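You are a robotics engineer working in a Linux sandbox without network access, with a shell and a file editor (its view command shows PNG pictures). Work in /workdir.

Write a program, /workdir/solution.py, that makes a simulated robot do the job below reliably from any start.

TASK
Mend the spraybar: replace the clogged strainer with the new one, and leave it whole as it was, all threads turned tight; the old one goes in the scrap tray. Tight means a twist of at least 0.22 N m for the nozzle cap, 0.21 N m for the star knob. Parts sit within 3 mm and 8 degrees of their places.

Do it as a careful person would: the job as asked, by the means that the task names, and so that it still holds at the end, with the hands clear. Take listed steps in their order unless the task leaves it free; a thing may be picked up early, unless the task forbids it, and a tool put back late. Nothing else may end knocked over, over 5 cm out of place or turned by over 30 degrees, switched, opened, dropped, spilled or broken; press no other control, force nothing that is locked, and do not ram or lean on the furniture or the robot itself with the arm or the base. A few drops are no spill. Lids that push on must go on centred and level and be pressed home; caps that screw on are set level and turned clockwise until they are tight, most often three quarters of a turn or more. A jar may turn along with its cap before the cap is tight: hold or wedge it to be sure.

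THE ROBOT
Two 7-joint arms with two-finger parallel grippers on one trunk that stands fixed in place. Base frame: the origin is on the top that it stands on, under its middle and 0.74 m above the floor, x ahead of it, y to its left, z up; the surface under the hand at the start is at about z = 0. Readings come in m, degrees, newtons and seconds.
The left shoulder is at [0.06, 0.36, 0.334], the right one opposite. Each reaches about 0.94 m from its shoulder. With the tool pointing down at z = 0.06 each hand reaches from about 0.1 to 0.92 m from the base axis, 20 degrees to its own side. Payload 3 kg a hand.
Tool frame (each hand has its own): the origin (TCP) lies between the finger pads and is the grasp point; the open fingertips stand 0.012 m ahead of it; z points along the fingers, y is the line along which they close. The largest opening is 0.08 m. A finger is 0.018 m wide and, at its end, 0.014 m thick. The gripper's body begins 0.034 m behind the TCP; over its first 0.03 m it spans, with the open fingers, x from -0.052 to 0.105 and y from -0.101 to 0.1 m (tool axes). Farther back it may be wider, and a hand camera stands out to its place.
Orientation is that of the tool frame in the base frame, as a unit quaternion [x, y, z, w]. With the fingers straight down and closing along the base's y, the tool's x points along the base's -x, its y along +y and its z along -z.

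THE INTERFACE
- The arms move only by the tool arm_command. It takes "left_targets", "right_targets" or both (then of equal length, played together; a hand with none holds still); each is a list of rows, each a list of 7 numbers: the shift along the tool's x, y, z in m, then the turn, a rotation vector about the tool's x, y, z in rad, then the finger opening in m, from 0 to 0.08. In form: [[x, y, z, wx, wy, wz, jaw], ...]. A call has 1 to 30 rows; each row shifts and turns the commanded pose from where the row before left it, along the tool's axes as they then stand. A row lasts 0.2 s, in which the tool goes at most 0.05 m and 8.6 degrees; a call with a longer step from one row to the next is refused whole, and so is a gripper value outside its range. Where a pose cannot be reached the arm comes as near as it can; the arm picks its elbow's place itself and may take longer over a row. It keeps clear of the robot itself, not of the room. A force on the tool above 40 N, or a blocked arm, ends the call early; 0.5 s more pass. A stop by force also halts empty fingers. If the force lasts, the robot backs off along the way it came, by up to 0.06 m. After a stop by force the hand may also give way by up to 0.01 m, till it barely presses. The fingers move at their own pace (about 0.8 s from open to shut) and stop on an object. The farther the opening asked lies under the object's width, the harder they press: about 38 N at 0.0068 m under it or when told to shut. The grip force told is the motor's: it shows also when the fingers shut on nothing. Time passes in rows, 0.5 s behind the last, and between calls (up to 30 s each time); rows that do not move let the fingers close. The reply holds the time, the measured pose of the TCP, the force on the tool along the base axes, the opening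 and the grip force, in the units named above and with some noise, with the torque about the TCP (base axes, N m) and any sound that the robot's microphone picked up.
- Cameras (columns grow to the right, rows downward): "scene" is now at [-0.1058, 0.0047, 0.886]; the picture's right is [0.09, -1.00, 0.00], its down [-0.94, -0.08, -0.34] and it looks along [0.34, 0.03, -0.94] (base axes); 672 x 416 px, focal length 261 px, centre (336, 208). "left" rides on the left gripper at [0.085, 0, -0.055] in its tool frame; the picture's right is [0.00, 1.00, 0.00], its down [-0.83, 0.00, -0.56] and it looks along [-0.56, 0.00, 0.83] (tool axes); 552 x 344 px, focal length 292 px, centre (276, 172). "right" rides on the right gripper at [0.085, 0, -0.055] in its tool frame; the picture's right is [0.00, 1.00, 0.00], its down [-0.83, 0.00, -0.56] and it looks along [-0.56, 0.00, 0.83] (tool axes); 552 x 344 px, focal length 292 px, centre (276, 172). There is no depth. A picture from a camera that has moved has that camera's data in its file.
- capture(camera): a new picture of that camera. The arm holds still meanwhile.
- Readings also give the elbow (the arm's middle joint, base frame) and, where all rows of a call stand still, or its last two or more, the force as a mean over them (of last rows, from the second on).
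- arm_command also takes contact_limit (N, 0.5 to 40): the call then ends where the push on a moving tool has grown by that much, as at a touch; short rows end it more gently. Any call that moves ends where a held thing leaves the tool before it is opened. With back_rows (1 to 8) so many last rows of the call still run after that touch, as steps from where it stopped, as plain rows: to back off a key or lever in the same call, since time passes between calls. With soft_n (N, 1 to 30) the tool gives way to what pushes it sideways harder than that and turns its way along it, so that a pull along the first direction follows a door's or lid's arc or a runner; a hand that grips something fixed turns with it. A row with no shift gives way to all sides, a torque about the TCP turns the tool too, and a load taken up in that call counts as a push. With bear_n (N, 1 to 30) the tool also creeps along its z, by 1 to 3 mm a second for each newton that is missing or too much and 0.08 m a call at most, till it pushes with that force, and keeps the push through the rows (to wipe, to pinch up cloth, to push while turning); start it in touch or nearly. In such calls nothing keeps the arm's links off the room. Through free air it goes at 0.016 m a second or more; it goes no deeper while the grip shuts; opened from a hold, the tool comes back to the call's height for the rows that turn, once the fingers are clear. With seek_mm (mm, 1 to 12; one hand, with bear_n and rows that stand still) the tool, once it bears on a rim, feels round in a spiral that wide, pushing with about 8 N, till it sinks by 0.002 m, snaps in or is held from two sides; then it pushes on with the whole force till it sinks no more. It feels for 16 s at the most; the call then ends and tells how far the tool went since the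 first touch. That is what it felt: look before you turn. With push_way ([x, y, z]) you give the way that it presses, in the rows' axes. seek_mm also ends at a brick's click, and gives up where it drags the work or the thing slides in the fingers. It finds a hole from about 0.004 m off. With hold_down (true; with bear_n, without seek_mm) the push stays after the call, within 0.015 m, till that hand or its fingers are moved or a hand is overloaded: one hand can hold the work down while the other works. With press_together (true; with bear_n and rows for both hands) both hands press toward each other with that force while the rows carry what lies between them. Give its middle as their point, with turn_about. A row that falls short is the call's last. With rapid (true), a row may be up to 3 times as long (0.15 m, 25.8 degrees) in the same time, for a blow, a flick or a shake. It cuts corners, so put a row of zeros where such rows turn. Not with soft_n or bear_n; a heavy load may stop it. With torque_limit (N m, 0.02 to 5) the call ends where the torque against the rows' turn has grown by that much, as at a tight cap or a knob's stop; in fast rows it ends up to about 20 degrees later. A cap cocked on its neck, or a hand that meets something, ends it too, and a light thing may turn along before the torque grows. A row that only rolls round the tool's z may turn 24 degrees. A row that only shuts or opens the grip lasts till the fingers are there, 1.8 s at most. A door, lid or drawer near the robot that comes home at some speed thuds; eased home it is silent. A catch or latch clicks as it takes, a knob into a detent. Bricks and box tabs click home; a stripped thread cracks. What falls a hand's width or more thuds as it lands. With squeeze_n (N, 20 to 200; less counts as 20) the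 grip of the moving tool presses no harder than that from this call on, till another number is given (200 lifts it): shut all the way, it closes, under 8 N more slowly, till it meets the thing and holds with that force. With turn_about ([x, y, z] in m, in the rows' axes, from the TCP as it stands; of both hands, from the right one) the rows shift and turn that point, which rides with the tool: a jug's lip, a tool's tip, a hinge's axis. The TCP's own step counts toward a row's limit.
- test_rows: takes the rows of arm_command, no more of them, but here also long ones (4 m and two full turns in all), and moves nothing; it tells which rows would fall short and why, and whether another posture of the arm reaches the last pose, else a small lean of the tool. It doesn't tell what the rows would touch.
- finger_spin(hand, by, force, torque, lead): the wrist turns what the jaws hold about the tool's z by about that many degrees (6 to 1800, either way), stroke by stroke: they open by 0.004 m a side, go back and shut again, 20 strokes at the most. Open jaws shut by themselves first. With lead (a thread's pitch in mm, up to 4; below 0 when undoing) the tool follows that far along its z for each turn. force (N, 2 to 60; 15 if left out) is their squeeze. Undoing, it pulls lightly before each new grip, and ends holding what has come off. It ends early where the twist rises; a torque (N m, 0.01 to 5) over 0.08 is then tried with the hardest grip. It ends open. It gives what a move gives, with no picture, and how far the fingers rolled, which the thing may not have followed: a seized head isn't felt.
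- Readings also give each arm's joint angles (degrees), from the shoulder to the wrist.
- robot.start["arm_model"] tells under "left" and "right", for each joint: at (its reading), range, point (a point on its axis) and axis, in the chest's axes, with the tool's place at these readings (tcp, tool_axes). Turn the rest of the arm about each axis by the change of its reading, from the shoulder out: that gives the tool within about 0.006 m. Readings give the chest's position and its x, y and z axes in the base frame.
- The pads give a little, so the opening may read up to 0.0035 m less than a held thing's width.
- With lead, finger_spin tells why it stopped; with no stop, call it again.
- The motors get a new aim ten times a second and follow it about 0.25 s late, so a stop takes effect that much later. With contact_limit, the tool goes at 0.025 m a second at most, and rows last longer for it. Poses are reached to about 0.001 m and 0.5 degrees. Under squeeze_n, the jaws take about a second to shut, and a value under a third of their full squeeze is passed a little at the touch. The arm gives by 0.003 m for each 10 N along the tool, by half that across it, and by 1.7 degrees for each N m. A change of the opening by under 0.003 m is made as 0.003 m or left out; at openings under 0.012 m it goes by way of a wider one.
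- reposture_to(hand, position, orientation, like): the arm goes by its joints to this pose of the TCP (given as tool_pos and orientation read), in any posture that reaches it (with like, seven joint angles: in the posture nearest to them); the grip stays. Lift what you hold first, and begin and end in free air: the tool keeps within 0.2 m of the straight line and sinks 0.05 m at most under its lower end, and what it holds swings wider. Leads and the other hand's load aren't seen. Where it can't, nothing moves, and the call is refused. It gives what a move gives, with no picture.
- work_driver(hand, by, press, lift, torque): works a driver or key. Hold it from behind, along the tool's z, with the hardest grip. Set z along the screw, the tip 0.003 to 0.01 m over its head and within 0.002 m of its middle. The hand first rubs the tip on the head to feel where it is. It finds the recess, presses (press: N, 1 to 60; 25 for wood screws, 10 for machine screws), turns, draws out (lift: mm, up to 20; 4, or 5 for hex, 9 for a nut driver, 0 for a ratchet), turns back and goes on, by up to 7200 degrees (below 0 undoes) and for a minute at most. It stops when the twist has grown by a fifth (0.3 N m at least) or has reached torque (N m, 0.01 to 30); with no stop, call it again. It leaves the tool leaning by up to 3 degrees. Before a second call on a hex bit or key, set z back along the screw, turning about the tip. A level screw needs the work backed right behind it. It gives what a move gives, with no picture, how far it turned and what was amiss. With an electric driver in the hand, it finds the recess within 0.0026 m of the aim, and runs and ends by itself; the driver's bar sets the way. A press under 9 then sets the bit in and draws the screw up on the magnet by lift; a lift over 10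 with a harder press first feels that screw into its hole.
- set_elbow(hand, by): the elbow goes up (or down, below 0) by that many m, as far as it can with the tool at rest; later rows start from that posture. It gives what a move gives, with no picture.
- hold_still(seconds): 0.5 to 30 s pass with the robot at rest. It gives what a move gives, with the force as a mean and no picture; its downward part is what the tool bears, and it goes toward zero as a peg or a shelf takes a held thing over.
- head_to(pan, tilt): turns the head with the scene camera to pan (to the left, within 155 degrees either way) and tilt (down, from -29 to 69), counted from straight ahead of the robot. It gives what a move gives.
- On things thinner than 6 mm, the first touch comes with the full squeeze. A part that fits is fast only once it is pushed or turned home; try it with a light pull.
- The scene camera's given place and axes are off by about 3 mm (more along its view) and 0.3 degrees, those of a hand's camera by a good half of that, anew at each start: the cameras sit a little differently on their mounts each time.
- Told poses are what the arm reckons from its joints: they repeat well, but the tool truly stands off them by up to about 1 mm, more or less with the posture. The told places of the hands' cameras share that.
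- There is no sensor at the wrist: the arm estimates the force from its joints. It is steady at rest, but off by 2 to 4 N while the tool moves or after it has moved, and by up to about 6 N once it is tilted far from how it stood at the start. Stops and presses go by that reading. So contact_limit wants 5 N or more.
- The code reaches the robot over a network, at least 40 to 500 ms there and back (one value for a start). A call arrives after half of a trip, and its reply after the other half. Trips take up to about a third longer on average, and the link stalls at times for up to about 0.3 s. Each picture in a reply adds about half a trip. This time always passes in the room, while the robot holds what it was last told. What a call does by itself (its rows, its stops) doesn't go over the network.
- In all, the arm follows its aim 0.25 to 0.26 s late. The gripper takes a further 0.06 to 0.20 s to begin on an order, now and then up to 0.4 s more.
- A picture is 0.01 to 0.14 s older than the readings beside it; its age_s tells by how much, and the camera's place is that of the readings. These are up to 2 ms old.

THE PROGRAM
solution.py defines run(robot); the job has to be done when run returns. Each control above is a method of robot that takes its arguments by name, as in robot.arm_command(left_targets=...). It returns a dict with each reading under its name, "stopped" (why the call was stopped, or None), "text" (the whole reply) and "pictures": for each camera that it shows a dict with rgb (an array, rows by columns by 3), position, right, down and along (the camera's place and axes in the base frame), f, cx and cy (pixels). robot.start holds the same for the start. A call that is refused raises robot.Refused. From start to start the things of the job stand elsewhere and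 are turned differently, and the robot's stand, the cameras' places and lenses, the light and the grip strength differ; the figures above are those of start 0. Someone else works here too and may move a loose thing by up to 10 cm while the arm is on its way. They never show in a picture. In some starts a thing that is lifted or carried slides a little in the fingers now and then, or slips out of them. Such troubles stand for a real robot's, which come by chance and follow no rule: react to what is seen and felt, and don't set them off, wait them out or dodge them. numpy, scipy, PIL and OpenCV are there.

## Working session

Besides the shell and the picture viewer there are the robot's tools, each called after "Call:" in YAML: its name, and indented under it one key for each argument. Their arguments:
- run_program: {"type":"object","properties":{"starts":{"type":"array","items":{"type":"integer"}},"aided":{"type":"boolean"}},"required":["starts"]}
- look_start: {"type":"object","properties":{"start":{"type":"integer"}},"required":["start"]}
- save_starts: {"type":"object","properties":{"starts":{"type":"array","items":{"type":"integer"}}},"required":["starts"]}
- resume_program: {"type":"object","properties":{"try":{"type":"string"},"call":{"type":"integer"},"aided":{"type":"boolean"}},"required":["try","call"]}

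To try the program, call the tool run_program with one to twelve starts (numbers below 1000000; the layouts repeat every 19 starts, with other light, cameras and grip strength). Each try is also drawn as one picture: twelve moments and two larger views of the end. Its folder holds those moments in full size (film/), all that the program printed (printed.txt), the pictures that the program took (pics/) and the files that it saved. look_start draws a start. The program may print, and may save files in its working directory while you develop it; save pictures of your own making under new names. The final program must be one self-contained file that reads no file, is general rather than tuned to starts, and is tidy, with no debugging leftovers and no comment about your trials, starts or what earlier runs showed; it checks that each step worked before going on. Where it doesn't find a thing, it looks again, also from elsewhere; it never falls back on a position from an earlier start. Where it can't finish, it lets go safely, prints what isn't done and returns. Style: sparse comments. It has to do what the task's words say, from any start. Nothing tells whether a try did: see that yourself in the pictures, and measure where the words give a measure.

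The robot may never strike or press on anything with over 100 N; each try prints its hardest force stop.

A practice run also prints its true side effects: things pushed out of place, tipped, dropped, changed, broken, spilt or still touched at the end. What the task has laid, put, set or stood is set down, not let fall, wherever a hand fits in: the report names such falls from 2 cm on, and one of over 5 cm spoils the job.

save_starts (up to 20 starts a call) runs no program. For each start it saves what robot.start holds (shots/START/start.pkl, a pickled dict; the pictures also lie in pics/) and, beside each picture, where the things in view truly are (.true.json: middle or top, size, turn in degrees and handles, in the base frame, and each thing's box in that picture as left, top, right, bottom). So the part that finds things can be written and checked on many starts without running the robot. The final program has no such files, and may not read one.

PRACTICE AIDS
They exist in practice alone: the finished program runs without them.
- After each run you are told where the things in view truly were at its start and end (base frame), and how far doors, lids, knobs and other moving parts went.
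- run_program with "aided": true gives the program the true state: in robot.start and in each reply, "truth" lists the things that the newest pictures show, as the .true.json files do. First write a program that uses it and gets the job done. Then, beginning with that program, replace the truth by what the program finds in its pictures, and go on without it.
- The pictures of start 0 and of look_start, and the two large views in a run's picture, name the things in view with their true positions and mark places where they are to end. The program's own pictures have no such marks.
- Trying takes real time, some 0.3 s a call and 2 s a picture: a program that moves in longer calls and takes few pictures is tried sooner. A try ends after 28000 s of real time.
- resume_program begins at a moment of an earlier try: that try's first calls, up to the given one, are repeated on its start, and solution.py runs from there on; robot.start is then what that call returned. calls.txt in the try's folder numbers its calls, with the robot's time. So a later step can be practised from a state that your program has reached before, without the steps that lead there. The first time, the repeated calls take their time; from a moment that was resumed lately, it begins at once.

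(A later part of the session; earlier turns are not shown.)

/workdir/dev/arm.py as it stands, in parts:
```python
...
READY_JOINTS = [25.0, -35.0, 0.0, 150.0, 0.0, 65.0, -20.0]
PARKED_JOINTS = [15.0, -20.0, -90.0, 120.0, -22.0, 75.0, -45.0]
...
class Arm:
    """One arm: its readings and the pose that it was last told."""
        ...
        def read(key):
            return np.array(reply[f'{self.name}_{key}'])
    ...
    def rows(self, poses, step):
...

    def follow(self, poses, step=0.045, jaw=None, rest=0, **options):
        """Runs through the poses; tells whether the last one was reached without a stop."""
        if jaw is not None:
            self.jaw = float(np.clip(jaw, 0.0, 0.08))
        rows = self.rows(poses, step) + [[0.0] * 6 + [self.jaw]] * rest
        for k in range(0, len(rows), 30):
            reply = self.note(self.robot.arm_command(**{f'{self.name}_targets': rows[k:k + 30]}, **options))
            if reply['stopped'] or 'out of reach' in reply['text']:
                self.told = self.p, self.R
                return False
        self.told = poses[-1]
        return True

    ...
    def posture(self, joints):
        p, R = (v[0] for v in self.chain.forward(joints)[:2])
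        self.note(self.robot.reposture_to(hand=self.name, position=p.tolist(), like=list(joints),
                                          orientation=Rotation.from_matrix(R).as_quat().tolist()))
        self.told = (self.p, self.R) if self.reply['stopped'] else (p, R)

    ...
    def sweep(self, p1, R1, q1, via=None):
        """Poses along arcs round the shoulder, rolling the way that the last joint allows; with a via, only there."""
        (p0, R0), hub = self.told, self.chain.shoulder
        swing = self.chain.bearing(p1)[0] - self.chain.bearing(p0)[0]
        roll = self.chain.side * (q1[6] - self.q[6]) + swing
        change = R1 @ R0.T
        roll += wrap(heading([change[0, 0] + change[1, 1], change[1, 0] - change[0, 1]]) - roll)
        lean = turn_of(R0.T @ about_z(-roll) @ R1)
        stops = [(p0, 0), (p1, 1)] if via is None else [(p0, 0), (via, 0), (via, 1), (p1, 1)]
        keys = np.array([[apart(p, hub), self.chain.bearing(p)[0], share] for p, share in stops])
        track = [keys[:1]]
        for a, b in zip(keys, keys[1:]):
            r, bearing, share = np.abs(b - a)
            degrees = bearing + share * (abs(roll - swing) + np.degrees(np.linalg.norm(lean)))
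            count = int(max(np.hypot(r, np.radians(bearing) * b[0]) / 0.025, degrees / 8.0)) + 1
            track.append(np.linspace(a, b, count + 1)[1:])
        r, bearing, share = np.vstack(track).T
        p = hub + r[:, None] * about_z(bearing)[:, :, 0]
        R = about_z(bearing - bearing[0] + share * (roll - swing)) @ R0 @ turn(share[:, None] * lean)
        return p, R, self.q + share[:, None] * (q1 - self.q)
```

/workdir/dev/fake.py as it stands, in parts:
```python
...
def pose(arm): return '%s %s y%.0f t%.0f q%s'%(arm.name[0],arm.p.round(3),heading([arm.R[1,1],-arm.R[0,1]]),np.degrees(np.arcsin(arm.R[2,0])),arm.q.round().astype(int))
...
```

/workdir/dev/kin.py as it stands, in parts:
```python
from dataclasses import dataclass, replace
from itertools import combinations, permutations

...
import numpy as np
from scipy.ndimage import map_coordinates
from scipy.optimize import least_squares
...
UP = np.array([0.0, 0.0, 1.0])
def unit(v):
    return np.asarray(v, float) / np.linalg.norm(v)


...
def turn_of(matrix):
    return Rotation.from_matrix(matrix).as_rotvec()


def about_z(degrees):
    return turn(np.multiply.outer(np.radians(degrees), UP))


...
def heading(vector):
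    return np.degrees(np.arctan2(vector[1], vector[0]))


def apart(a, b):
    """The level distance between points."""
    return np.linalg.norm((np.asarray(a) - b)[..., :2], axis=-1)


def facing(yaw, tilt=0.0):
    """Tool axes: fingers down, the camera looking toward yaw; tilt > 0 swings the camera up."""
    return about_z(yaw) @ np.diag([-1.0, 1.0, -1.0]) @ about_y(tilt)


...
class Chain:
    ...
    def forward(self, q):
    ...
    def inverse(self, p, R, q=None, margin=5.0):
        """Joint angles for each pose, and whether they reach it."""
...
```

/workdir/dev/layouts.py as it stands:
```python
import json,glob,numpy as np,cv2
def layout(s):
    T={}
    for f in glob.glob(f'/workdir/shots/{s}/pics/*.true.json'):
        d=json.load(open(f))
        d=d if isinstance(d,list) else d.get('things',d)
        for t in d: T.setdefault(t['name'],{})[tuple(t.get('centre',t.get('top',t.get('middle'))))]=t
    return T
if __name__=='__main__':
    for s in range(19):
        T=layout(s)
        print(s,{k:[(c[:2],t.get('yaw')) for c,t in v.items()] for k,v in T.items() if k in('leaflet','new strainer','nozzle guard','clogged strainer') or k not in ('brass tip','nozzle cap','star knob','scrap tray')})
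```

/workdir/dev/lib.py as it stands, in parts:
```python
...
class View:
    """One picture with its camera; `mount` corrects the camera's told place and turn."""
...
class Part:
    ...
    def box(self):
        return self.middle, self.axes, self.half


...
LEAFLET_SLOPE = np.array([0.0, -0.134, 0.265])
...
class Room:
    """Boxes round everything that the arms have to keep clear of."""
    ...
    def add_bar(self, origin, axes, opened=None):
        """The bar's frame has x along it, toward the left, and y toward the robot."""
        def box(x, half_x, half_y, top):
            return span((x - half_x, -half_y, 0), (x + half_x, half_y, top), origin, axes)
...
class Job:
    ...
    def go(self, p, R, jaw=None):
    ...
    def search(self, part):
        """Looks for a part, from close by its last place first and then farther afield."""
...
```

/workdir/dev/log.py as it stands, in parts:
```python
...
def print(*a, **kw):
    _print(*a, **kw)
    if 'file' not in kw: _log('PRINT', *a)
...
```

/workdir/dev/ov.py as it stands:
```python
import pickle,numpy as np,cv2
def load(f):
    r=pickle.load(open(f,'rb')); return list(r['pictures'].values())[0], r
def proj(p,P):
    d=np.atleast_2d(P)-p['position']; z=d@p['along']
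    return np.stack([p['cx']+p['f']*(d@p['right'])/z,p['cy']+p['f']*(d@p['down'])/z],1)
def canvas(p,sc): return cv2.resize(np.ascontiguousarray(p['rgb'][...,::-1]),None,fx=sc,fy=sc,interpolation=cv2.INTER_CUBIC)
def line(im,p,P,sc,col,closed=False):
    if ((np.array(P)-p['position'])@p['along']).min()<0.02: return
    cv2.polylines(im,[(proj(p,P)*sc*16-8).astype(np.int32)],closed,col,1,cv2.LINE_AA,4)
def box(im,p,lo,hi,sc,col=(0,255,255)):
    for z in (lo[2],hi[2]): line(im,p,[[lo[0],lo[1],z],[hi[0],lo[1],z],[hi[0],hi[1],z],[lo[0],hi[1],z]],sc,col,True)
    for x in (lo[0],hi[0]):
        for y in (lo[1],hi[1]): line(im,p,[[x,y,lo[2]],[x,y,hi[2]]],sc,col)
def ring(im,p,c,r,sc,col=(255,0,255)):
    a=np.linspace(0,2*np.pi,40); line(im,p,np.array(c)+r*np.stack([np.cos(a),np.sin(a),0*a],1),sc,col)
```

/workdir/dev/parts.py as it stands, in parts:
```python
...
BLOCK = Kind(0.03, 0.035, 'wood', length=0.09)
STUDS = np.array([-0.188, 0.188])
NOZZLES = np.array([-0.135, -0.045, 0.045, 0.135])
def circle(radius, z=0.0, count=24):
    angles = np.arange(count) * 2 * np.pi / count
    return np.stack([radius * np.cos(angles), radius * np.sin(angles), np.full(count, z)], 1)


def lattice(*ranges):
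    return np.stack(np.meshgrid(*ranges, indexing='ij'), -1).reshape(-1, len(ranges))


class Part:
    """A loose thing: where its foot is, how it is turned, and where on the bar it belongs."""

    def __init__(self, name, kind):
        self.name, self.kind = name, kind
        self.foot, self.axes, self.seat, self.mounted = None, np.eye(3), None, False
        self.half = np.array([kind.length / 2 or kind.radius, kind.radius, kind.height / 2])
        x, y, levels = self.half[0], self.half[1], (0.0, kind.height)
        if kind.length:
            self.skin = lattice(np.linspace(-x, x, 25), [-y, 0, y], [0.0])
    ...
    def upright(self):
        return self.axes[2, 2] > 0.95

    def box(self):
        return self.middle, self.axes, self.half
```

View /tmp/m.png

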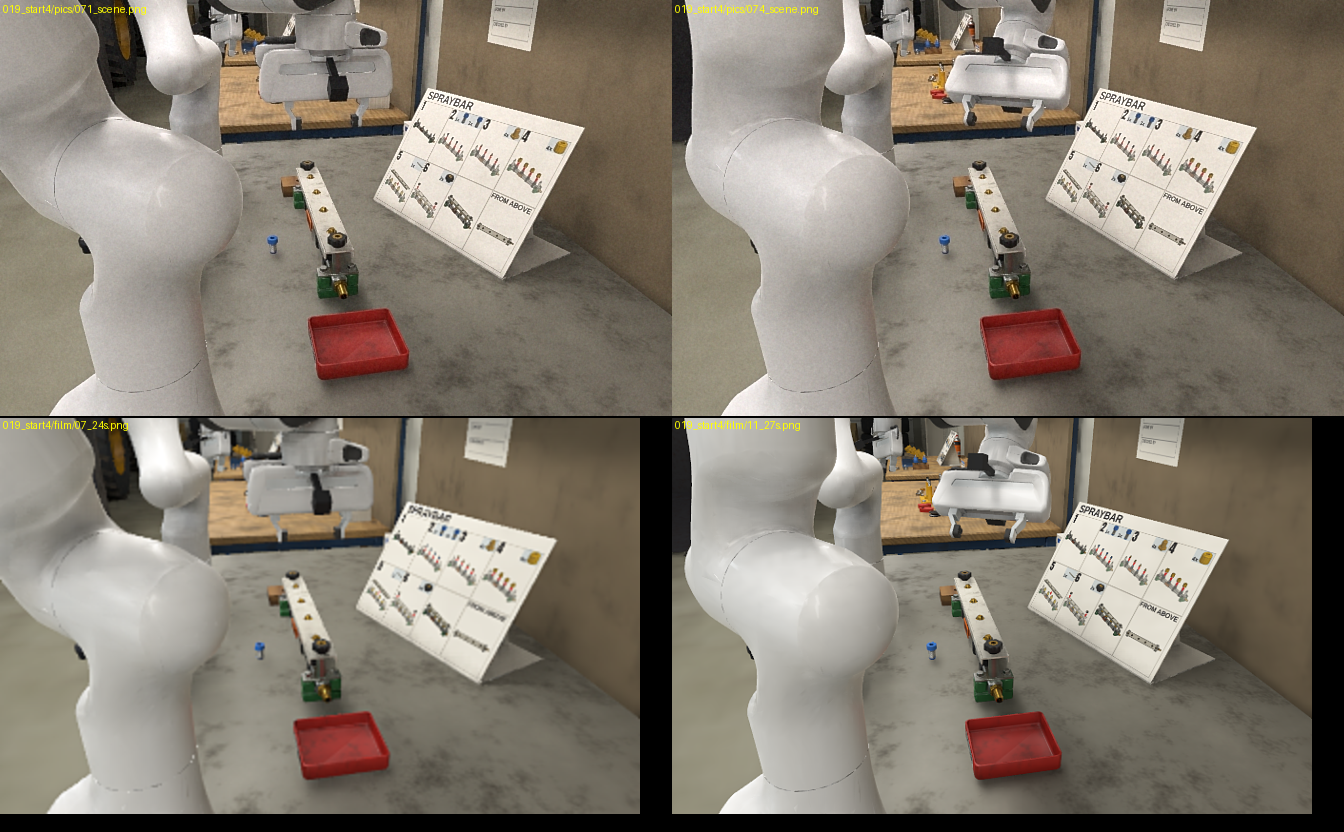

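```bash
cd /workdir/dev && cat kin.py view.py arm.py > ../solution.py && cat >> ../solution.py <<'E'

import re
def run(robot):
    out=open('log.txt','w')
    right,left=arms=[Arm(robot,'right'),Arm(robot,'left')]
    for arm in arms:
        hub, z = arm.chain.shoulder, np.clip(arm.p[2], 0.30, 0.35)
        o = unit((arm.p - hub) * [1, 1, 0])
        arm.follow([(np.r_[(arm.p - 0.03 * o)[:2], z], arm.R), (np.r_[(hub + 0.37 * o)[:2], 0.34], arm.R)], jaw=0.08)
    left.posture(PARKED_JOINTS); right.posture(READY_JOINTS)
    def probe(arm,hub,z,b,dy,tilt,r0=0.22,step=0.008,jaw=0.03):
        d=about_z(b)[:,0]; R=facing(b+dy,tilt); p=hub+r0*d+z*UP
        q,ok=arm.chain.inverse(p,R)
        if not ok[0]: return 'noik'
        P,RR,_=arm.sweep(p,R,q[0]); idx=np.linspace(0,len(P)-1,6).astype(int)[1:]
        poses=[(np.r_[P[i][:2],max(z,0.25)],RR[i]) for i in idx]+[(p-step*k*d,R) for k in range(24)]
        p0,R0=arm.told; rows=[]
        for pp,RRR in poses:
            rows.append([float(v) for v in (*(R0.T@(pp-p0)),*turn_of(R0.T@RRR),jaw)]); p0,R0=pp,RRR
        try: t=robot.test_rows(**{arm.name+'_targets':rows})['text']
        except robot.Refused as e: return 'refused'
        m=re.search(r'\(row (\d+): (.*?); short by ([\d.]+) m',t)
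        if not m: return t[:40]
        k=int(m[1]); w='body' if 'body' in m[2] else 'arm' if 'other' in m[2] else m[2][:7]
        return '%s %.3f'%(w,r0-step*(k-6)+float(m[3])) if k>6 else '%s r%d'%(w,k)
    hub=left.chain.shoulder*[1,1,0]
    def table(arm,hub,zs,bs,ways,**kw):
        print('        ',*['%-13s'%(x,) for x in ways],file=out)
        for z in zs:
            for b in bs: print('%4s %3s'%(z,b),*['%-13s'%probe(arm,hub,z,b,*w,**kw) for w in ways],file=out,flush=True)
    table(right,hub,(0.035,),(-65,-40,-10),((0,15),(0,30),(0,45),(0,60),(180,-20),(180,-35),(45,45),(-45,45)))
    table(right,hub,(0.06,0.1,0.14,0.18,0.22,0.26,0.3,0.34),(-65,-40),((0,75),(0,45),(180,0),(90,0),(180,-45)),r0=0.24)
    print('mast',file=out)
    table(right,np.zeros(3),(0.035,0.12,0.2),(0,40),((0,0),(90,0),(180,0),(0,45)),r0=0.24)
    print('own base',file=out)
    table(right,hub*[1,-1,0],(0.035,),(20,60),((0,30),(0,45),(0,60),(180,-25),(0,0),(180,0)),r0=0.34,step=0.011)
E
```

```text
(no output)
```

Call:
run_program:
  starts: [13]
  aided: true

```text
start 13: the program ran to its end; ended at 22 s after 127 calls; force stops 0; side effects: none; picture: runs/020_start13/film.png
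truly, at the start (base frame, m): brass tip middle [0.31, 0.105, 0.09], turned -90.0 degrees; brass tip middle [0.31, 0.015, 0.09], turned -90.0 degrees; nozzle guard middle [0.31, 0.15, 0.089], turned -90.0 degrees; star knob middle [0.31, 0.338, 0.105], turned -90.0 degrees; star knob middle [0.31, -0.038, 0.105], turned -90.0 degrees; scrap tray top [0.31, -0.185, 0.004], turned -90.0 degrees; strainer block middle [0.3, 0.44, 0.015], turned -90.0 degrees; leaflet middle [0.612, 0.174, 0.133], turned -74.0 degrees; thread tape box middle [0.74, 0.67, 0.045], turned -86.0 degrees
truly, at the end (base frame, m): brass tip middle [0.31, 0.285, 0.09], turned -90.0 degrees; new strainer middle [0.35, 0.382, 0.017], turned 144.0 degrees; brass tip middle [0.31, 0.195, 0.09], turned -90.0 degrees; brass tip middle [0.31, 0.105, 0.09], turned -90.0 degrees; brass tip middle [0.31, 0.015, 0.09], turned -90.0 degrees; nozzle guard middle [0.31, 0.15, 0.089], turned -90.0 degrees; star knob middle [0.31, 0.338, 0.105], turned -90.0 degrees; star knob middle [0.31, -0.038, 0.105], turned -90.0 degrees; scrap tray top [0.31, -0.185, 0.004], turned -90.0 degrees; scrap tray middle [0.31, -0.185, 0.014], turned -90.0 degrees
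```

```bash
cd /workdir && cat runs/020_start13/log.txt
```

```text
         (0, 15)       (0, 30)       (0, 45)       (0, 60)       (180, -20)    (180, -35)    (45, 45)      (-45, 45)    
0.035 -65 joint 1 r6    joint 1 r6    noik          noik          body 0.138    arm 0.130     body 0.150    noik         
0.035 -40 body 0.193    body 0.165    body 0.139    body 0.112    body 0.139    body 0.123    body 0.149    noik         
0.035 -10 body 0.191    body 0.163    body 0.137    body 0.112    body 0.137    body 0.121    noik          body 0.149   
         (0, 75)       (0, 45)       (180, 0)      (90, 0)       (180, -45)   
0.06 -65 noik          noik          body 0.157    body 0.209    body 0.114   
0.06 -40 body 0.111    body 0.113    body 0.157    body 0.209    body 0.113   
 0.1 -65 noik          joint 1 0.206 arm 0.158     body 0.206    arm 0.114    
 0.1 -40 body 0.111    body 0.113    body 0.157    body 0.206    body 0.113   
0.14 -65 noik          joint 1 0.200 arm 0.162     arm 0.169     arm 0.119    
0.14 -40 body 0.111    body 0.113    arm 0.128     arm 0.169     body 0.113   
0.18 -65 noik          joint 1 0.197 arm 0.162     arm 0.178     arm 0.108    
0.18 -40 arm 0.070     arm 0.102     arm 0.126     arm 0.158     arm 0.077    
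0.22 -65 noik          joint 1 0.198 arm 0.162     arm 0.209     arm 0.089    
0.22 -40 arm 0.064     arm 0.115     arm 0.135     arm 0.181     arm 0.068    
0.26 -65 noik          noik          arm 0.172     arm 0.215     arm 0.122    
0.26 -40 every row is in reach arm 0.116     arm 0.137     arm 0.184     arm 0.089    
 0.3 -65 noik          noik          arm 0.173     arm 0.221     arm 0.125    
 0.3 -40 arm 0.098     arm 0.092     arm 0.138     arm 0.185     arm 0.092    
0.34 -65 noik          noik          arm 0.165     arm 0.212     arm 0.146    
0.34 -40 arm 0.115     arm 0.115     arm 0.127     arm 0.174     arm 0.115    
mast
         (0, 0)        (90, 0)       (180, 0)      (0, 45)      
0.035   0 body 0.135    body 0.135    body 0.086    every row is in reach
0.035  40 body 0.139    body 0.135    body 0.086    every row is in reach
0.12   0 body 0.109    body 0.106    every row is in reach every row is in reach
0.12  40 body 0.125    body 0.111    body 0.061    every row is in reach
 0.2   0 body 0.093    body 0.089    every row is in reach every row is in reach
 0.2  40 body 0.096    body 0.094    every row is in reach every row is in reach
own base
         (0, 30)       (0, 45)       (0, 60)       (180, -25)    (0, 0)        (180, 0)     
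0.035  20 joint 4 0.172 body 0.138    body 0.112    joint 4 0.175 body 0.214    body 0.156   
0.035  60 joint 4 0.172 body 0.138    body 0.112    joint 4 0.176 body 0.214    body 0.157   
```

```bash
cd /workdir && ls runs/008_start4/*.pkl runs/007_start4/*.pkl runs/013_start4/*.pkl 2>/dev/null | xargs -n1 basename | tr '\n' ' '; cat > /tmp/o.py <<'E'
import sys; sys.path.insert(0,'/workdir/dev')
from ov import *
from lib import *
import glob
room=Room({}); room.add_bar(np.array([.31,.1,0]),about_z(90))
def draw(f,sc=1.25):
    p,r=load(f); im=canvas(p,sc)
    for n in ('bar',):
        for m,a,h in room.things[n]:
            e=np.abs(a)@h; box(im,p,m-e,m+e,sc)
    return im
fs=sorted(glob.glob('runs/017_start4/s0*_calibrate.pkl'))+sorted(glob.glob('runs/017_start4/s034*'))
ims=[draw(f) for f in fs[:2]+fs[3:]]
cv2.imwrite('/tmp/m.png',np.vstack([np.hstack(ims[:2]),np.hstack(ims[2:4])]))
E
python /tmp/o.py
```

```text
snap00_knob.pkl snap01_knob.pkl snap02_knob.pkl snap03_knob.pkl snap04_knob.pkl snap05_knob.pkl snap06_knob.pkl snap07_knob.pkl snap08_stud.pkl snap09_guard.pkl snap10_guard.pkl snap11_guard.pkl snap12_guard.pkl snap13_guard.pkl snap14_guard.pkl snap15_guard.pkl snap16_cap.pkl snap17_cap.pkl snap00_cap.pkl snap01_cap.pkl snap02_cap.pkl snap03_cap.pkl snap04_cap.pkl snap05_cap.pkl snap06_tip.pkl snap07_tip.pkl snap08_tip.pkl snap09_tip.pkl snap10_tip.pkl snap11_tip.pkl snap12_old.pkl snap13_old.pkl 
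```

View /tmp/m.png

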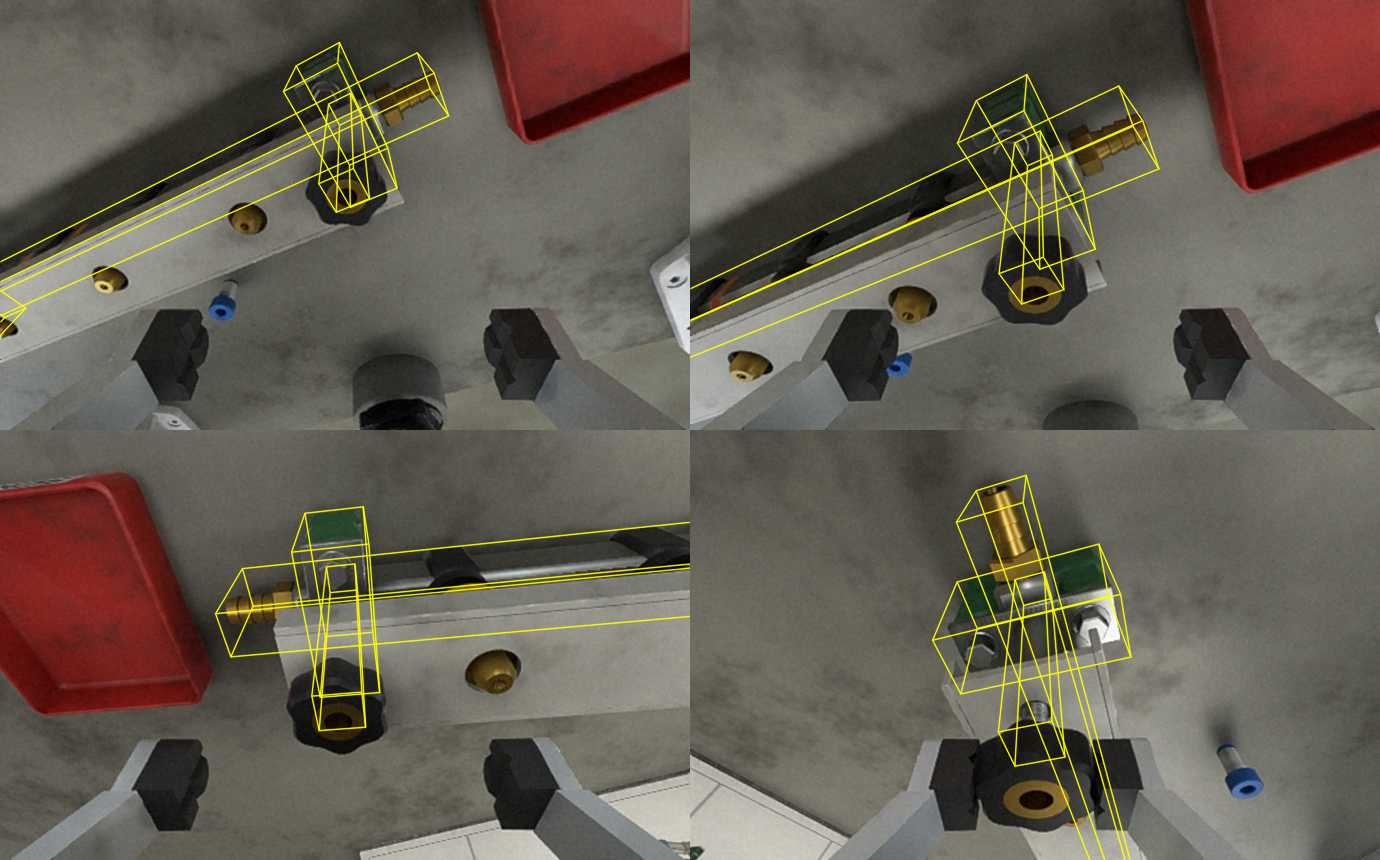

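```bash
cd /workdir && cat > /tmp/o.py <<'E'
import sys; sys.path.insert(0,'/workdir/dev')
from ov import *
from lib import *
import glob
def corrected(f):
    p,r=load(f); p=dict(p)
    m=load('runs/017_start4/s034_look_at_hold.pkl')[1]['state']['mount']
    if '017' in f:
        v=View(p,None,m); p['position']=v.at; p['right'],p['down'],p['along']=v.axes.T
    for k in('position','right','down','along'): p[k]=np.array(p[k])
    return p
def draw(f,c,sc=4,h=85):
    p=corrected(f); im=canvas(p,sc); b=np.array(c)
    box(im,p,b+[-.034,-.012,0],b+[.034,.012,.049],sc)
    box(im,p,np.array([.31,.1,0])+[-.01,-.205,.025],np.array([.31,.1,0])+[.01,.205,.045],sc,(255,255,0))
    u=proj(p,b+[0,0,.035])[0]; im=cv2.copyMakeBorder(im,800,800,800,800,0); x,y=(u*sc+800).astype(int)
    return im[y-h*sc//1:y+h*sc//1,x-h*sc:x+h*sc][::1]
fs=sorted(glob.glob('runs/017_start4/s0*_calibrate.pkl'))+sorted(glob.glob('runs/017_start4/s034*'))
ims=[draw(f,(.3095,-.0882,0)) for f in (fs[1],fs[3],fs[4])]
ims.append(draw(glob.glob('runs/007_start4/snap16*')[0],(.31,.288,0)))
cv2.imwrite('/tmp/m.png',np.vstack([np.hstack(ims[:2]),np.hstack(ims[2:4])]))
E
python /tmp/o.py
```

```text
(no output)
```

View /tmp/m.png

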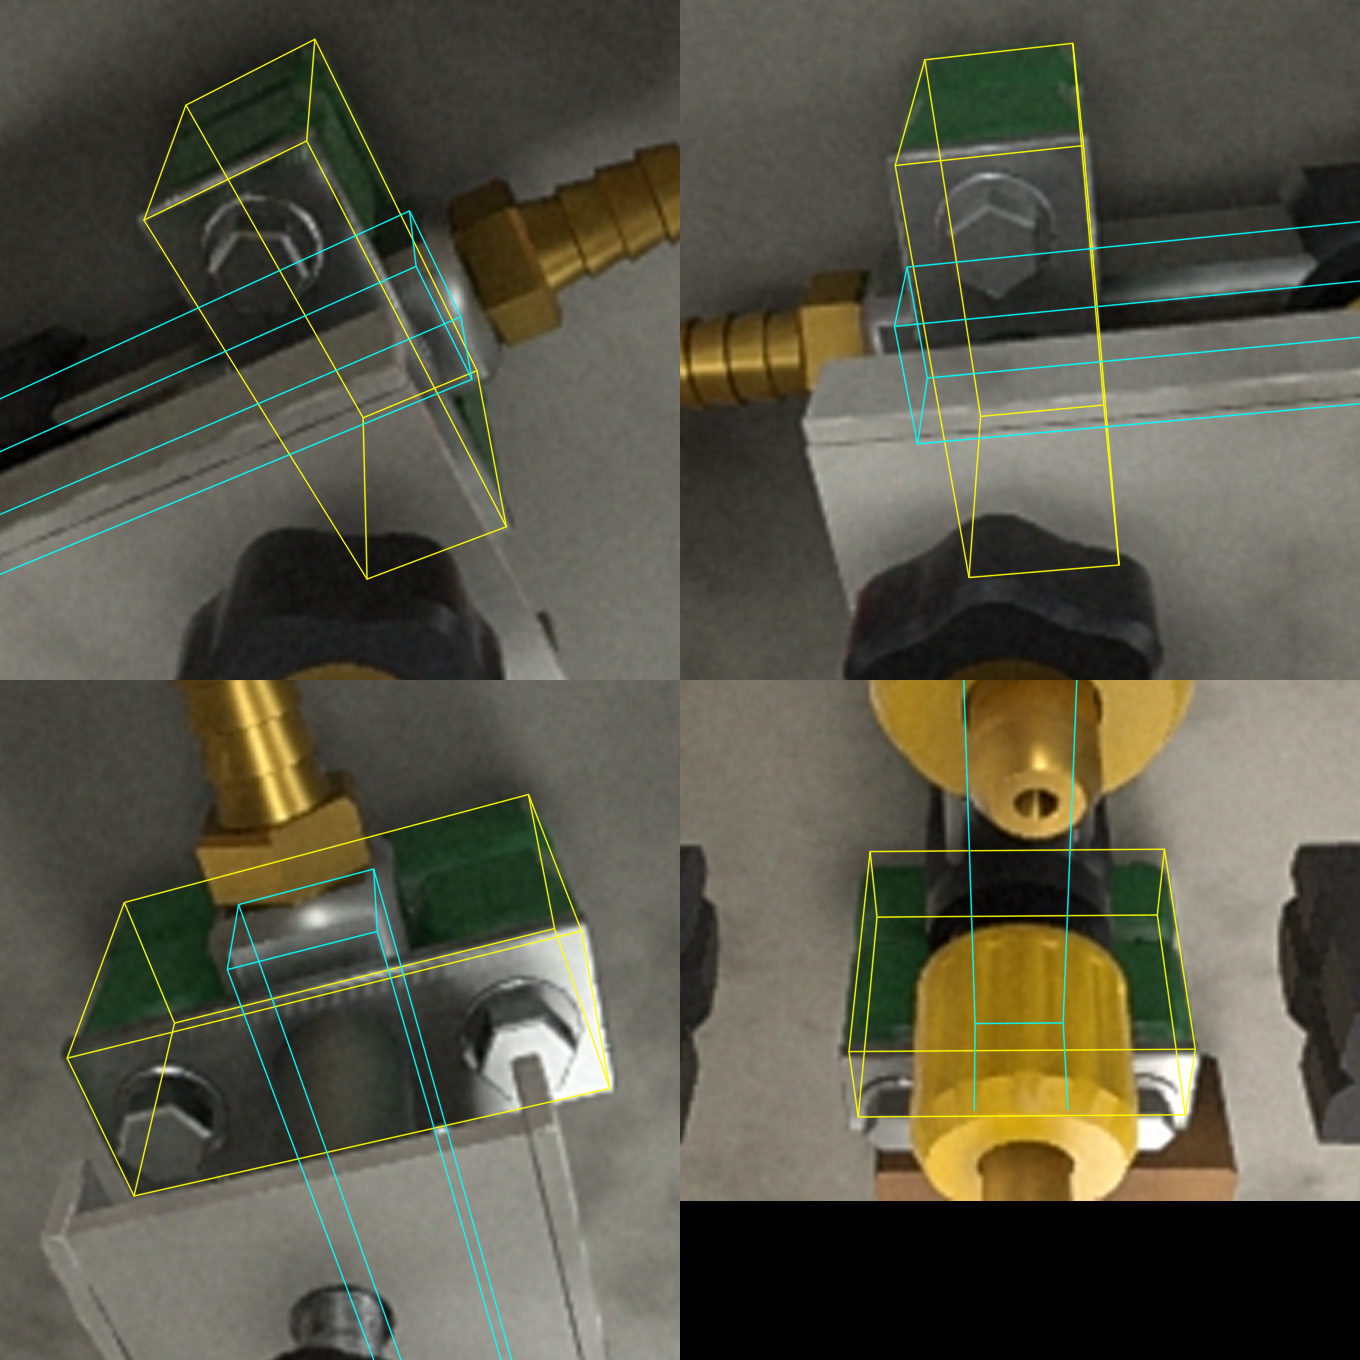

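```bash
cd /workdir/dev && cat > room.py <<'E'


def shell(low, high, step):
    """Points on the faces of a box."""
    points = lattice(*[np.linspace(a, b, int((b - a) / step) + 2) for a, b in zip(low, high)])
    return points[((points == low) | (points == high)).any(1)]


# The gripper's body, its connector, the camera and the wrist, in the tool's frame.
HAND = np.vstack([shell((-0.022, -0.102, -0.095), (0.022, 0.102, -0.034), 0.013),
                  shell((-0.054, -0.03, -0.095), (-0.035, 0.03, -0.04), 0.021),
                  shell((0.04, -0.02, -0.09), (0.112, 0.02, -0.046), 0.021),
                  lattice([-0.025, 0.025], [-0.09], [-0.11, -0.15]),
                  *(circle(0.05, z, 12) for z in (-0.1, -0.13, -0.16, -0.2))])
DETOURS = np.array([[0.1, 0, 0], [0, -0.1, 0], [0, 0.1, 0], [-0.1, 0, 0], [0.1, -0.15, 0], [0.1, 0.15, 0], [0.22, 0, 0]])


def fingers(opening):
    tips = lattice([-0.009, 0, 0.009], [opening / 2, opening / 2 + 0.014], [0.012, 0.0, -0.012])
    shanks = lattice([-0.0105, 0.0105], [opening / 2 + 0.026], [-0.028])
    one = np.vstack([tips, shanks])
    return np.vstack([one, one * [1, -1, 1]])


def near(points, prisms, within):
    """For each prism: the points that come that near its footprint, and their level distances from it."""
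    x, y, z = np.float32(points.T).copy()
    for prism in prisms:
        axes = prism.axes[:2, :2]
        extent = np.abs(axes) @ prism.half + prism.radius + within
        which = np.flatnonzero(z < prism.top + within)
        for values, middle, half in zip((y, x), prism.middle[1::-1], extent[::-1]):
            which = which[np.abs(values[which] - middle) < half]
        out = np.maximum(np.abs((points[which, :2] - prism.middle[:2]) @ axes) - prism.half, 0)
        yield prism, which, np.maximum(np.hypot(*out.T) - prism.radius, 0)


def distance(points, prisms, beyond=0.1):
    """From each point to the nearest prism, up to `beyond`."""
    flat = points.reshape(-1, 3)
    nearest = np.full(len(flat), beyond)
    for prism, which, gap in near(flat, prisms, beyond):
        z = flat[which, 2]
        nearest[which] = np.minimum(nearest[which], np.hypot(gap, z - z.clip(prism.bottom, prism.top)))
    return nearest.reshape(points.shape[:-1])


def clearance(p, R, points, prisms):
    """Of points in the tool's frame, at each pose."""
    return distance(p[:, None] + points @ R.transpose(0, 2, 1), prisms, 0.025).min(1)


class Room:
    """Everything that the arms have to keep clear of."""

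    def __init__(self, arms):
        self.things = {'mast': [Prism(np.zeros(3), 0.14, half=(0.058, 0.048)), Prism(np.zeros(3), 1.0, radius=0.033)]}
        self.shoulders = {}
        for arm in arms:
            hub, parked = arm.chain.shoulder, about_z(-arm.chain.side * PARKED_JOINTS[0])
            self.things[arm.name] = [Prism(hub, 0.16, radius=0.101), Prism(hub, 0.4, radius=0.073)]
            self.shoulders[arm] = Prism(hub, 0.41, parked, (0, 0.075), 0.072, bottom=0.255)
        self.parts = []

    def add_bar(self, origin, axes, opened=None):
        """The bar's frame has x along it, toward the left, and y toward the robot."""
        def prism(x, y, top, half=(0, 0), radius=0.0, bottom=0.0):
            return Prism(origin + axes @ [x, y, 0], top, axes, half, radius, bottom)
        self.things['bar'] = [prism(-0.015, 0, 0.049, (0.228, 0.0127))] + [each for x in STUDS for each in (
            prism(x, 0, 0.05, (0.0125, 0.0345)), prism(x, 0, 0.056, (0, 0.024), 0.007), prism(x, 0, 0.106, radius=0.008))]
        self.things['necks'] = [prism(x, 0, 0.075, radius=0.0145) for x in NOZZLES]
        self.things['nozzles'] = [prism(x, 0, top, radius=radius) for x in NOZZLES if x != opened
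                                  for top, radius in ((0.09, 0.017), (0.102, 0.007))]
        # Behind the bar: stock at the back of the bench, the wall, and the shelf with its brackets.
        self.things['back'] = [prism(0, -1 - front, top, (2, 1), bottom=bottom) for front, bottom, top in (
            (0.36, 0.0, 0.21), (0.52, 0.0, 2.0), (0.32, 0.66, 2.0), (0.42, 0.57, 2.0))]

    def add_leaflet(self, foot, axes):
        steps = np.linspace(0, 1, 12, endpoint=False)
        self.things['leaflet'] = [Prism(foot + axes[:, 1] * (s * LEAFLET_SLOPE[1] - 0.2) / 2, (s + steps[1]) * LEAFLET_SLOPE[2],
                                        axes, (0.213, (0.2 + s * LEAFLET_SLOPE[1]) / 2)) for s in steps]

    def prisms(self, arm=None, without=()):
        prisms = [prism for name, group in self.things.items() if name not in without for prism in group]
        prisms += [prism for other, prism in self.shoulders.items() if other is not arm]
        return prisms + [part.prism() for part in self.parts if part.foot is not None and part not in without]

    def strain(self, arm, p, R, q=None, margin=5.0):
        """A cost for the arm's posture at each pose, infinite where the arm can't go."""
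        chain = arm.chain
        q, good = chain.inverse(p, R, q, margin)
        joints = chain.forward(q)[2]
        share = np.linspace(0, 1, 8)[:, None, None]
        links = np.concatenate([joints[:, 3] + share * (joints[:, 5] - joints[:, 3]), joints[None, :, 6]])
        good &= distance(links, self.prisms(arm, [arm.name]), 0.07).min(0) > 0.062
        good &= links[..., 2].min(0) > 0.08
        slack = np.minimum(q - chain.low, chain.high - q)
        cost = np.maximum(0, 18 - slack).sum(1) / 26 + (np.abs(q[:, 4]) + np.abs(q[:, 2])) / 200
        return np.where(good, cost, np.inf)

    @staticmethod
    def overpass(p, R, points, prisms, floor):
        """Heights for a track of poses that pass over everything, no higher than need be; or None."""
        ends = clearance(p[[0, -1]], R[[0, -1]], points, prisms) - 0.0005
        need = np.minimum(ends[0] + 0.15 * apart(p, p[0]), ends[1] + 0.15 * apart(p, p[-1])).clip(0.001, 0.016)
        placed = p[:, None] * [1, 1, 0] + points @ R.transpose(0, 2, 1)
        flat = placed.reshape(-1, 3)
        z = floor - placed[..., 2].min(1)
        if floor > 0.03:
            z = np.maximum(z, p[[0, -1], 2].min())
        for prism, which, gap in near(flat, [prism for prism in prisms if not prism.bottom], 0.016):
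            which = which[gap < need[which // len(points)]]
            np.maximum.at(z, which // len(points), prism.top + need[which // len(points)] - flat[which, 2])
        z[[0, -1]] = p[[0, -1], 2]
        z = maximum_filter1d(z, 3)
        steps = np.arange(len(z))
        z = (z - 0.025 * np.abs(steps[:, None] - steps)).max(1)
        overhangs = [prism for prism in prisms if prism.bottom]
        clear = distance(placed + z[:, None, None] * UP, overhangs, 0.02).min(1) >= need
        return z if z.max() < 0.37 and clear.all() else None

    def ways(self, arm, p1, R1, points, prisms, floor):
        """Ways to the pose, direct or by a place where there is room to turn; the low and short ones first."""
        q1, p0 = arm.chain.inverse(p1, R1)[0][0], arm.told[0]
        low = max(p0[2], p1[2], 0.16) + 0.02
        detours = [*((p0 + p1) / 2 + DETOURS), *(p0 + DETOURS[:4]), *(p1 + DETOURS[:4])]
        for vias, ceiling in (([None], low), ([None, *detours], np.inf)):
            tracks = []
            for via in vias:
                p, R, seeds = arm.sweep(p1, R1, q1, via)
                z = self.overpass(p, R, points, prisms, floor)
                if z is not None and z.max() < ceiling:
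                    tracks.append((z.max() + len(z) / 2000, np.c_[p[:, :2], z], R, seeds))
            for _, p, R, seeds in sorted(tracks, key=lambda track: track[0]):
                if np.isfinite(self.strain(arm, p, R, seeds, margin=1.0)[1:]).all():
                    yield [*zip(p, R), (p1, R1)]
E
python - <<'E'
s=open('/workdir/dev/kin.py').read()
s=s.replace("from scipy.ndimage import map_coordinates","from scipy.ndimage import map_coordinates, maximum_filter1d").replace("from itertools import combinations, permutations","from itertools import combinations, islice, permutations\nfrom typing import NamedTuple")
open('/workdir/dev/kin.py','w').write(s)
s=open('/workdir/dev/parts.py').read()
s=s.replace('''class Part:
''','''class Prism(NamedTuple):
    """An upright box, grown sideways by a radius."""
    middle: np.ndarray
    top: float
    axes: np.ndarray = np.eye(3)
    half: tuple = (0.0, 0.0)
    radius: float = 0.0
    bottom: float = 0.0


class Part:
''')
s=s.replace('''    def box(self):
        return self.middle, self.axes, self.half
''','''    def prism(self):
        kind = self.kind
        if not self.upright:
            return Prism(self.middle, self.middle[2] + kind.radius, about_z(heading(self.axes[:, 2])), self.half[[2, 1]])
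        if kind.length:
            return Prism(self.middle, self.foot[2] + kind.height, self.axes, self.half[:2])
        return Prism(self.middle, self.foot[2] + kind.height, radius=kind.radius)
''').replace("self.axes[2, 2] > 0.95","abs(self.axes[2, 2]) > 0.9")
open('/workdir/dev/parts.py','w').write(s)
s=open('/workdir/dev/arm.py').read()
s=s.replace("""        p = hub + r[:, None] * about_z(bearing)[:, :, 0]
""","""        p = hub + r[:, None] * about_z(bearing)[:, :, 0]
        p[[0, -1]] = p0, p1
""")
s=s.replace('''    def follow(self''','''    def can_follow(self, poses):
        """Asks the robot whether the poses are all in reach and clear of its own body."""
        poses = [poses[k] for k in np.unique(np.linspace(0, len(poses) - 1, 30).round().astype(int))]
        rows = [[float(v) for v in (*(R0.T @ (p - p0)), *turn_of(R0.T @ R), self.jaw)]
                for (p0, R0), (p, R) in zip([self.told, *poses], poses)]
        try:
            return 'fall short' not in self.robot.test_rows(**{f'{self.name}_targets': rows})['text']
        except self.robot.Refused:
            return False

    def follow(self''',1)
open('/workdir/dev/arm.py','w').write(s)
E
cat > /tmp/g.py <<'E'
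import sys; sys.path.insert(0,'/workdir/dev')
src=''.join(open('/workdir/dev/%s.py'%n).read() for n in 'kin view arm parts find room'.split()); exec(src)
import pickle,time
from layouts import layout
np.set_printoptions(precision=3,suppress=True,linewidth=200)
class Rb: start=pickle.load(open('/workdir/shots/4/start.pkl','rb'))
arms=[Arm(Rb,'right'),Arm(Rb,'left')]
NEW={9:(.317,.233),13:(.35,.382),18:(.187,.433)}
for n in map(int,sys.argv[1:]):
    T=layout(24 if n==5 else n); b=np.array(list(T['nozzle guard'])[0])*[1,1,0]
    room=Room(arms); room.add_bar(b,about_z(90),opened=NOZZLES[2])
    L=list(T['leaflet'].values())[0]; A=about_z(L['yaw']+180); room.add_leaflet(np.array(L['centre'])*[1,1,0]+.0965*A[:,1],A)
    block=Part('b',BLOCK); block.foot=b+[-.01,.29,0]
    for t in T.get('strainer block',{}).values(): block.foot=np.array(t['centre'])*[1,1,0]; block.axes=about_z(t['yaw']+90)
    room.parts=[block]
    c=np.array(list(T['new strainer'])[0][:2] if 'new strainer' in T else NEW[n])
    G=lattice(np.arange(0,360,5.),[-40,-35,-30,-25,-20,-15,-8,0,8,15,25,35,45,55,60,65,70],[-.005,0,.005])
    R=facing(G[:,0],G[:,1]); p=np.r_[c,.0295]-R[:,:,2]*.008-R[:,:,0]*G[:,2:]
    pts=np.vstack([HAND,fingers(.027)]); t0=time.time()
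    print('layout',n,c)
    for arm in arms:
        cl=clearance(p,R,pts,room.prisms(arm)); cl=np.minimum(cl,p[:,2]+(R[:,2]@HAND.T).min(1)-.002)
        ok=cl>0.0005; st=np.full(len(p),np.inf); 
        if ok.any(): st[ok]=room.strain(arm,p[ok],R[ok])
        good=np.isfinite(st); k=np.argsort(-np.where(good,np.minimum(cl,.012)-.00003*abs(G[:,1])-.2*abs(G[:,2]),-1))[:min(4,good.sum())]
        print('  ',arm.name,'fit',ok.sum(),'reach',good.sum(),'best fit %.4f'%cl.max(),G[cl.argmax()],[(*G[i].tolist(),round(float(cl[i])*1e3,1),round(float(st[i]),1)) for i in k])
E
export OMP_NUM_THREADS=1; grep -h -A3 -i "new strainer" /workdir/runs/010_start18/printed.txt | head -3; time python /tmp/g.py 0 1 2 3 5 6 7 8 9 10 12 13 14 15 16 17
```

```text
strainer {(0.153, 0.489, 0.017): {'name': 'new strainer', 'centre': [0.153, 0.489, 0.017], 'size': [0.021, 0.021, 0.034], 'yaw': 124.0, 'tilt': 0, 'foot_top_z': [0.0, 0.034]}}
left  [0.2598 0.0115 0.1898] e [-0.2 -0.5 -0.2] [-0.1  0.2  0.2] [ 10. -17.  53. 154.  22.  38.  44.] F [-0.2  0.2 -0.4] T [-0.07  0.03 -0.13] op 0.0799 0.1 t 39.8 
left  [0.2597 0.0124 0.1397] e [-0.3  0.4 -0.3] [-0.2  0.1  0.3] [  3.  -5.  59. 156.  10.  27.  53.] F [ 0.  -0.1  0. ] T [-0.01 -0.03  0.01] op 0.0799 0.1 t 41.3 
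layout 0 [0.202 0.363]
   right fit 287 reach 157 best fit 0.0115 [210.    -30.     -0.005] [(180.0, -25.0, 0.0, 10.5, 0.1), (180.0, -30.0, 0.0, 10.5, 0.2), (175.0, -25.0, 0.0, 10.0, 0.1), (185.0, -25.0, 0.0, 9.7, 0.1)]
   left fit 287 reach 86 best fit 0.0115 [210.    -30.     -0.005] [(40.0, 55.0, 0.0, 10.8, 0.4), (35.0, 55.0, 0.0, 10.8, 0.3), (45.0, 55.0, 0.0, 10.8, 0.4), (30.0, 55.0, 0.0, 10.8, 0.3)]
layout 1 [0.236 0.432]
   right fit 468 reach 84 best fit 0.0201 [160.     -8.      0.005] [(330.0, 15.0, 0.0, 14.5, 0.1), (150.0, -15.0, 0.0, 14.5, 0.1), (150.0, -20.0, 0.0, 11.9, 0.1), (155.0, -20.0, 0.0, 11.9, 0.1)]
   left fit 468 reach 112 best fit 0.0201 [160.     -8.      0.005] [(160.0, 0.0, 0.0, 15.2, 1.1), (155.0, 0.0, 0.0, 12.3, 1.1), (165.0, 0.0, 0.0, 13.8, 1.1), (170.0, 0.0, 0.0, 12.5, 1.1)]
layout 2 [0.268 0.469]
   right fit 2404 reach 161 best fit 0.0250 [ 60.    -15.      0.005] [(80.0, -20.0, 0.0, 16.4, 0.0), (75.0, -20.0, 0.0, 16.0, 0.0), (70.0, -20.0, 0.0, 18.3, 0.0), (65.0, -20.0, 0.0, 22.6, 0.0)]
   left fit 2404 reach 1045 best fit 0.0250 [ 60.    -15.      0.005] [(105.0, 0.0, 0.0, 25.0, 1.0), (100.0, 0.0, 0.0, 25.0, 1.0), (10.0, 0.0, 0.0, 15.4, 1.0), (340.0, 0.0, 0.0, 15.1, 1.0)]
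layout 3 [0.108 0.195]
   right fit 198 reach 33 best fit 0.0211 [235.     35.      0.005] [(145.0, -8.0, 0.005, 12.0, 0.1), (140.0, -8.0, 0.005, 11.1, 0.1), (140.0, -8.0, 0.0, 10.1, 0.1), (145.0, -8.0, 0.0, 8.2, 0.1)]
   left fit 198 reach 19 best fit 0.0211 [235.     35.      0.005] [(230.0, 45.0, -0.005, 9.5, 0.7), (225.0, 45.0, 0.0, 7.0, 0.7), (230.0, 45.0, 0.0, 6.0, 0.6), (235.0, 45.0, -0.005, 4.8, 0.6)]
layout 5 [0.183 0.314]
   right fit 0 reach 0 best fit 0.0000 [  0.    -40.      0.005] []
   left fit 0 reach 0 best fit 0.0000 [  0.    -40.      0.005] []
layout 6 [0.245 0.282]
   right fit 129 reach 101 best fit 0.0103 [20.    -8.    -0.005] [(20.0, -8.0, 0.0, 9.6, 0.1), (20.0, -8.0, -0.005, 10.3, 0.1), (15.0, -8.0, 0.0, 7.5, 0.1), (20.0, -15.0, 0.005, 8.4, 0.1)]
   left fit 129 reach 25 best fit 0.0103 [20.    -8.    -0.005] [(25.0, 0.0, -0.005, 5.9, 1.1), (10.0, 0.0, 0.0, 4.0, 1.1), (20.0, 0.0, 0.0, 3.3, 1.1), (300.0, -8.0, -0.005, 4.4, 1.2)]
layout 7 [0.333 0.275]
   right fit 1002 reach 753 best fit 0.0250 [ 0. 35.  0.] [(155.0, -8.0, 0.0, 16.5, 0.1), (160.0, -8.0, 0.0, 16.6, 0.1), (165.0, -8.0, 0.0, 13.6, 0.1), (220.0, -8.0, 0.0, 13.6, 0.0)]
   left fit 1002 reach 867 best fit 0.0250 [ 0. 35.  0.] [(220.0, -8.0, 0.0, 13.6, 0.8), (210.0, -8.0, 0.0, 12.3, 0.7), (225.0, -8.0, 0.0, 12.4, 0.8), (155.0, -8.0, 0.0, 16.5, 0.5)]
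layout 8 [0.371 0.382]
   right fit 1080 reach 79 best fit 0.0211 [180.    -15.     -0.005] [(0.0, -8.0, 0.0, 12.7, 0.0), (265.0, 0.0, 0.005, 14.9, 0.3), (85.0, 0.0, -0.005, 14.9, 0.0), (260.0, 0.0, 0.005, 14.3, 0.1)]
   left fit 1080 reach 915 best fit 0.0211 [180.    -15.     -0.005] [(90.0, 0.0, 0.0, 14.0, 0.5), (355.0, 0.0, 0.0, 13.3, 0.5), (0.0, 0.0, 0.0, 16.2, 0.5), (355.0, 8.0, 0.0, 15.5, 0.4)]
layout 9 [0.317 0.233]
   right fit 479 reach 411 best fit 0.0247 [350.     35.      0.005] [(170.0, -25.0, 0.0, 12.4, 0.2), (185.0, -25.0, 0.0, 12.6, 0.1), (175.0, -25.0, 0.0, 13.5, 0.1), (180.0, -25.0, 0.0, 13.7, 0.1)]
   left fit 479 reach 453 best fit 0.0247 [350.     35.      0.005] [(170.0, -25.0, 0.0, 12.4, 0.1), (180.0, -25.0, 0.0, 13.7, 0.2), (185.0, -25.0, 0.0, 12.6, 0.2), (175.0, -25.0, 0.0, 13.5, 0.2)]
layout 10 [0.223 0.265]
   right fit 0 reach 0 best fit 0.0000 [  0.    -40.      0.005] []
   left fit 0 reach 0 best fit 0.0000 [  0.    -40.      0.005] []
layout 12 [0.27  0.108]
   right fit 156 reach 150 best fit 0.0241 [ 5.    25.    -0.005] [(5.0, 8.0, 0.0, 16.0, 0.1), (10.0, 8.0, 0.0, 12.9, 0.1), (355.0, 8.0, 0.0, 16.0, 0.1), (0.0, 8.0, 0.0, 16.0, 0.1)]
   left fit 156 reach 149 best fit 0.0241 [ 5.    25.    -0.005] [(5.0, 8.0, 0.0, 16.0, 0.4), (10.0, 8.0, 0.0, 12.9, 0.5), (355.0, 8.0, 0.0, 16.0, 0.4), (0.0, 8.0, 0.0, 16.0, 0.4)]
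layout 13 [0.35  0.382]
   right fit 458 reach 10 best fit 0.0108 [95.     8.     0.005] [(100.0, 0.0, 0.005, 10.3, 0.0), (95.0, 0.0, 0.005, 10.2, 0.0), (280.0, 0.0, -0.005, 10.2, 0.9), (275.0, 0.0, -0.005, 8.2, 0.6)]
   left fit 458 reach 406 best fit 0.0108 [95.     8.     0.005] [(95.0, 8.0, 0.005, 10.8, 0.9), (265.0, -25.0, 0.0, 9.6, 0.6), (90.0, 15.0, 0.0, 9.3, 0.8), (255.0, -25.0, 0.005, 10.4, 0.6)]
layout 14 [0.108 0.258]
   right fit 0 reach 0 best fit 0.0000 [  0.    -40.      0.005] []
   left fit 0 reach 0 best fit 0.0000 [  0.    -40.      0.005] []
layout 15 [0.403 0.206]
   right fit 1390 reach 1302 best fit 0.0250 [ 0.    15.    -0.005] [(165.0, 0.0, 0.0, 19.0, 0.0), (135.0, 0.0, 0.0, 18.6, 0.0), (170.0, 0.0, 0.0, 21.5, 0.0), (155.0, 0.0, 0.0, 17.8, 0.0)]
   left fit 1390 reach 1325 best fit 0.0250 [ 0.    15.    -0.005] [(190.0, 0.0, 0.0, 25.0, 0.1), (200.0, 0.0, 0.0, 21.6, 0.1), (205.0, 0.0, 0.0, 13.2, 0.1), (135.0, 0.0, 0.0, 18.6, 0.5)]
layout 16 [0.198 0.191]
   right fit 323 reach 155 best fit 0.0183 [350.    -15.     -0.005] [(350.0, -15.0, 0.0, 14.0, 0.4), (345.0, -15.0, 0.0, 13.2, 0.6), (355.0, -15.0, 0.0, 15.5, 0.3), (350.0, -20.0, 0.0, 15.4, 0.7)]
   left fit 323 reach 68 best fit 0.0183 [350.    -15.     -0.005] [(210.0, 45.0, 0.005, 10.4, 0.9), (205.0, 55.0, 0.0, 8.4, 0.8), (355.0, 0.0, -0.005, 7.1, 1.1), (210.0, 55.0, 0.0, 7.6, 0.7)]
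layout 17 [0.362 0.009]
   right fit 45 reach 42 best fit 0.0108 [355.     25.     -0.005] [(355.0, 25.0, -0.005, 10.8, 0.2), (350.0, 25.0, -0.005, 10.7, 0.2), (5.0, 25.0, -0.005, 10.7, 0.1), (10.0, 25.0, -0.005, 10.7, 0.1)]
   left fit 45 reach 42 best fit 0.0108 [355.     25.     -0.005] [(355.0, 25.0, -0.005, 10.8, 0.1), (350.0, 25.0, -0.005, 10.7, 0.1), (5.0, 25.0, -0.005, 10.7, 0.2), (10.0, 25.0, -0.005, 10.7, 0.2)]
real	0m25.222s
user	0m23.372s
sys	0m1.316s
```

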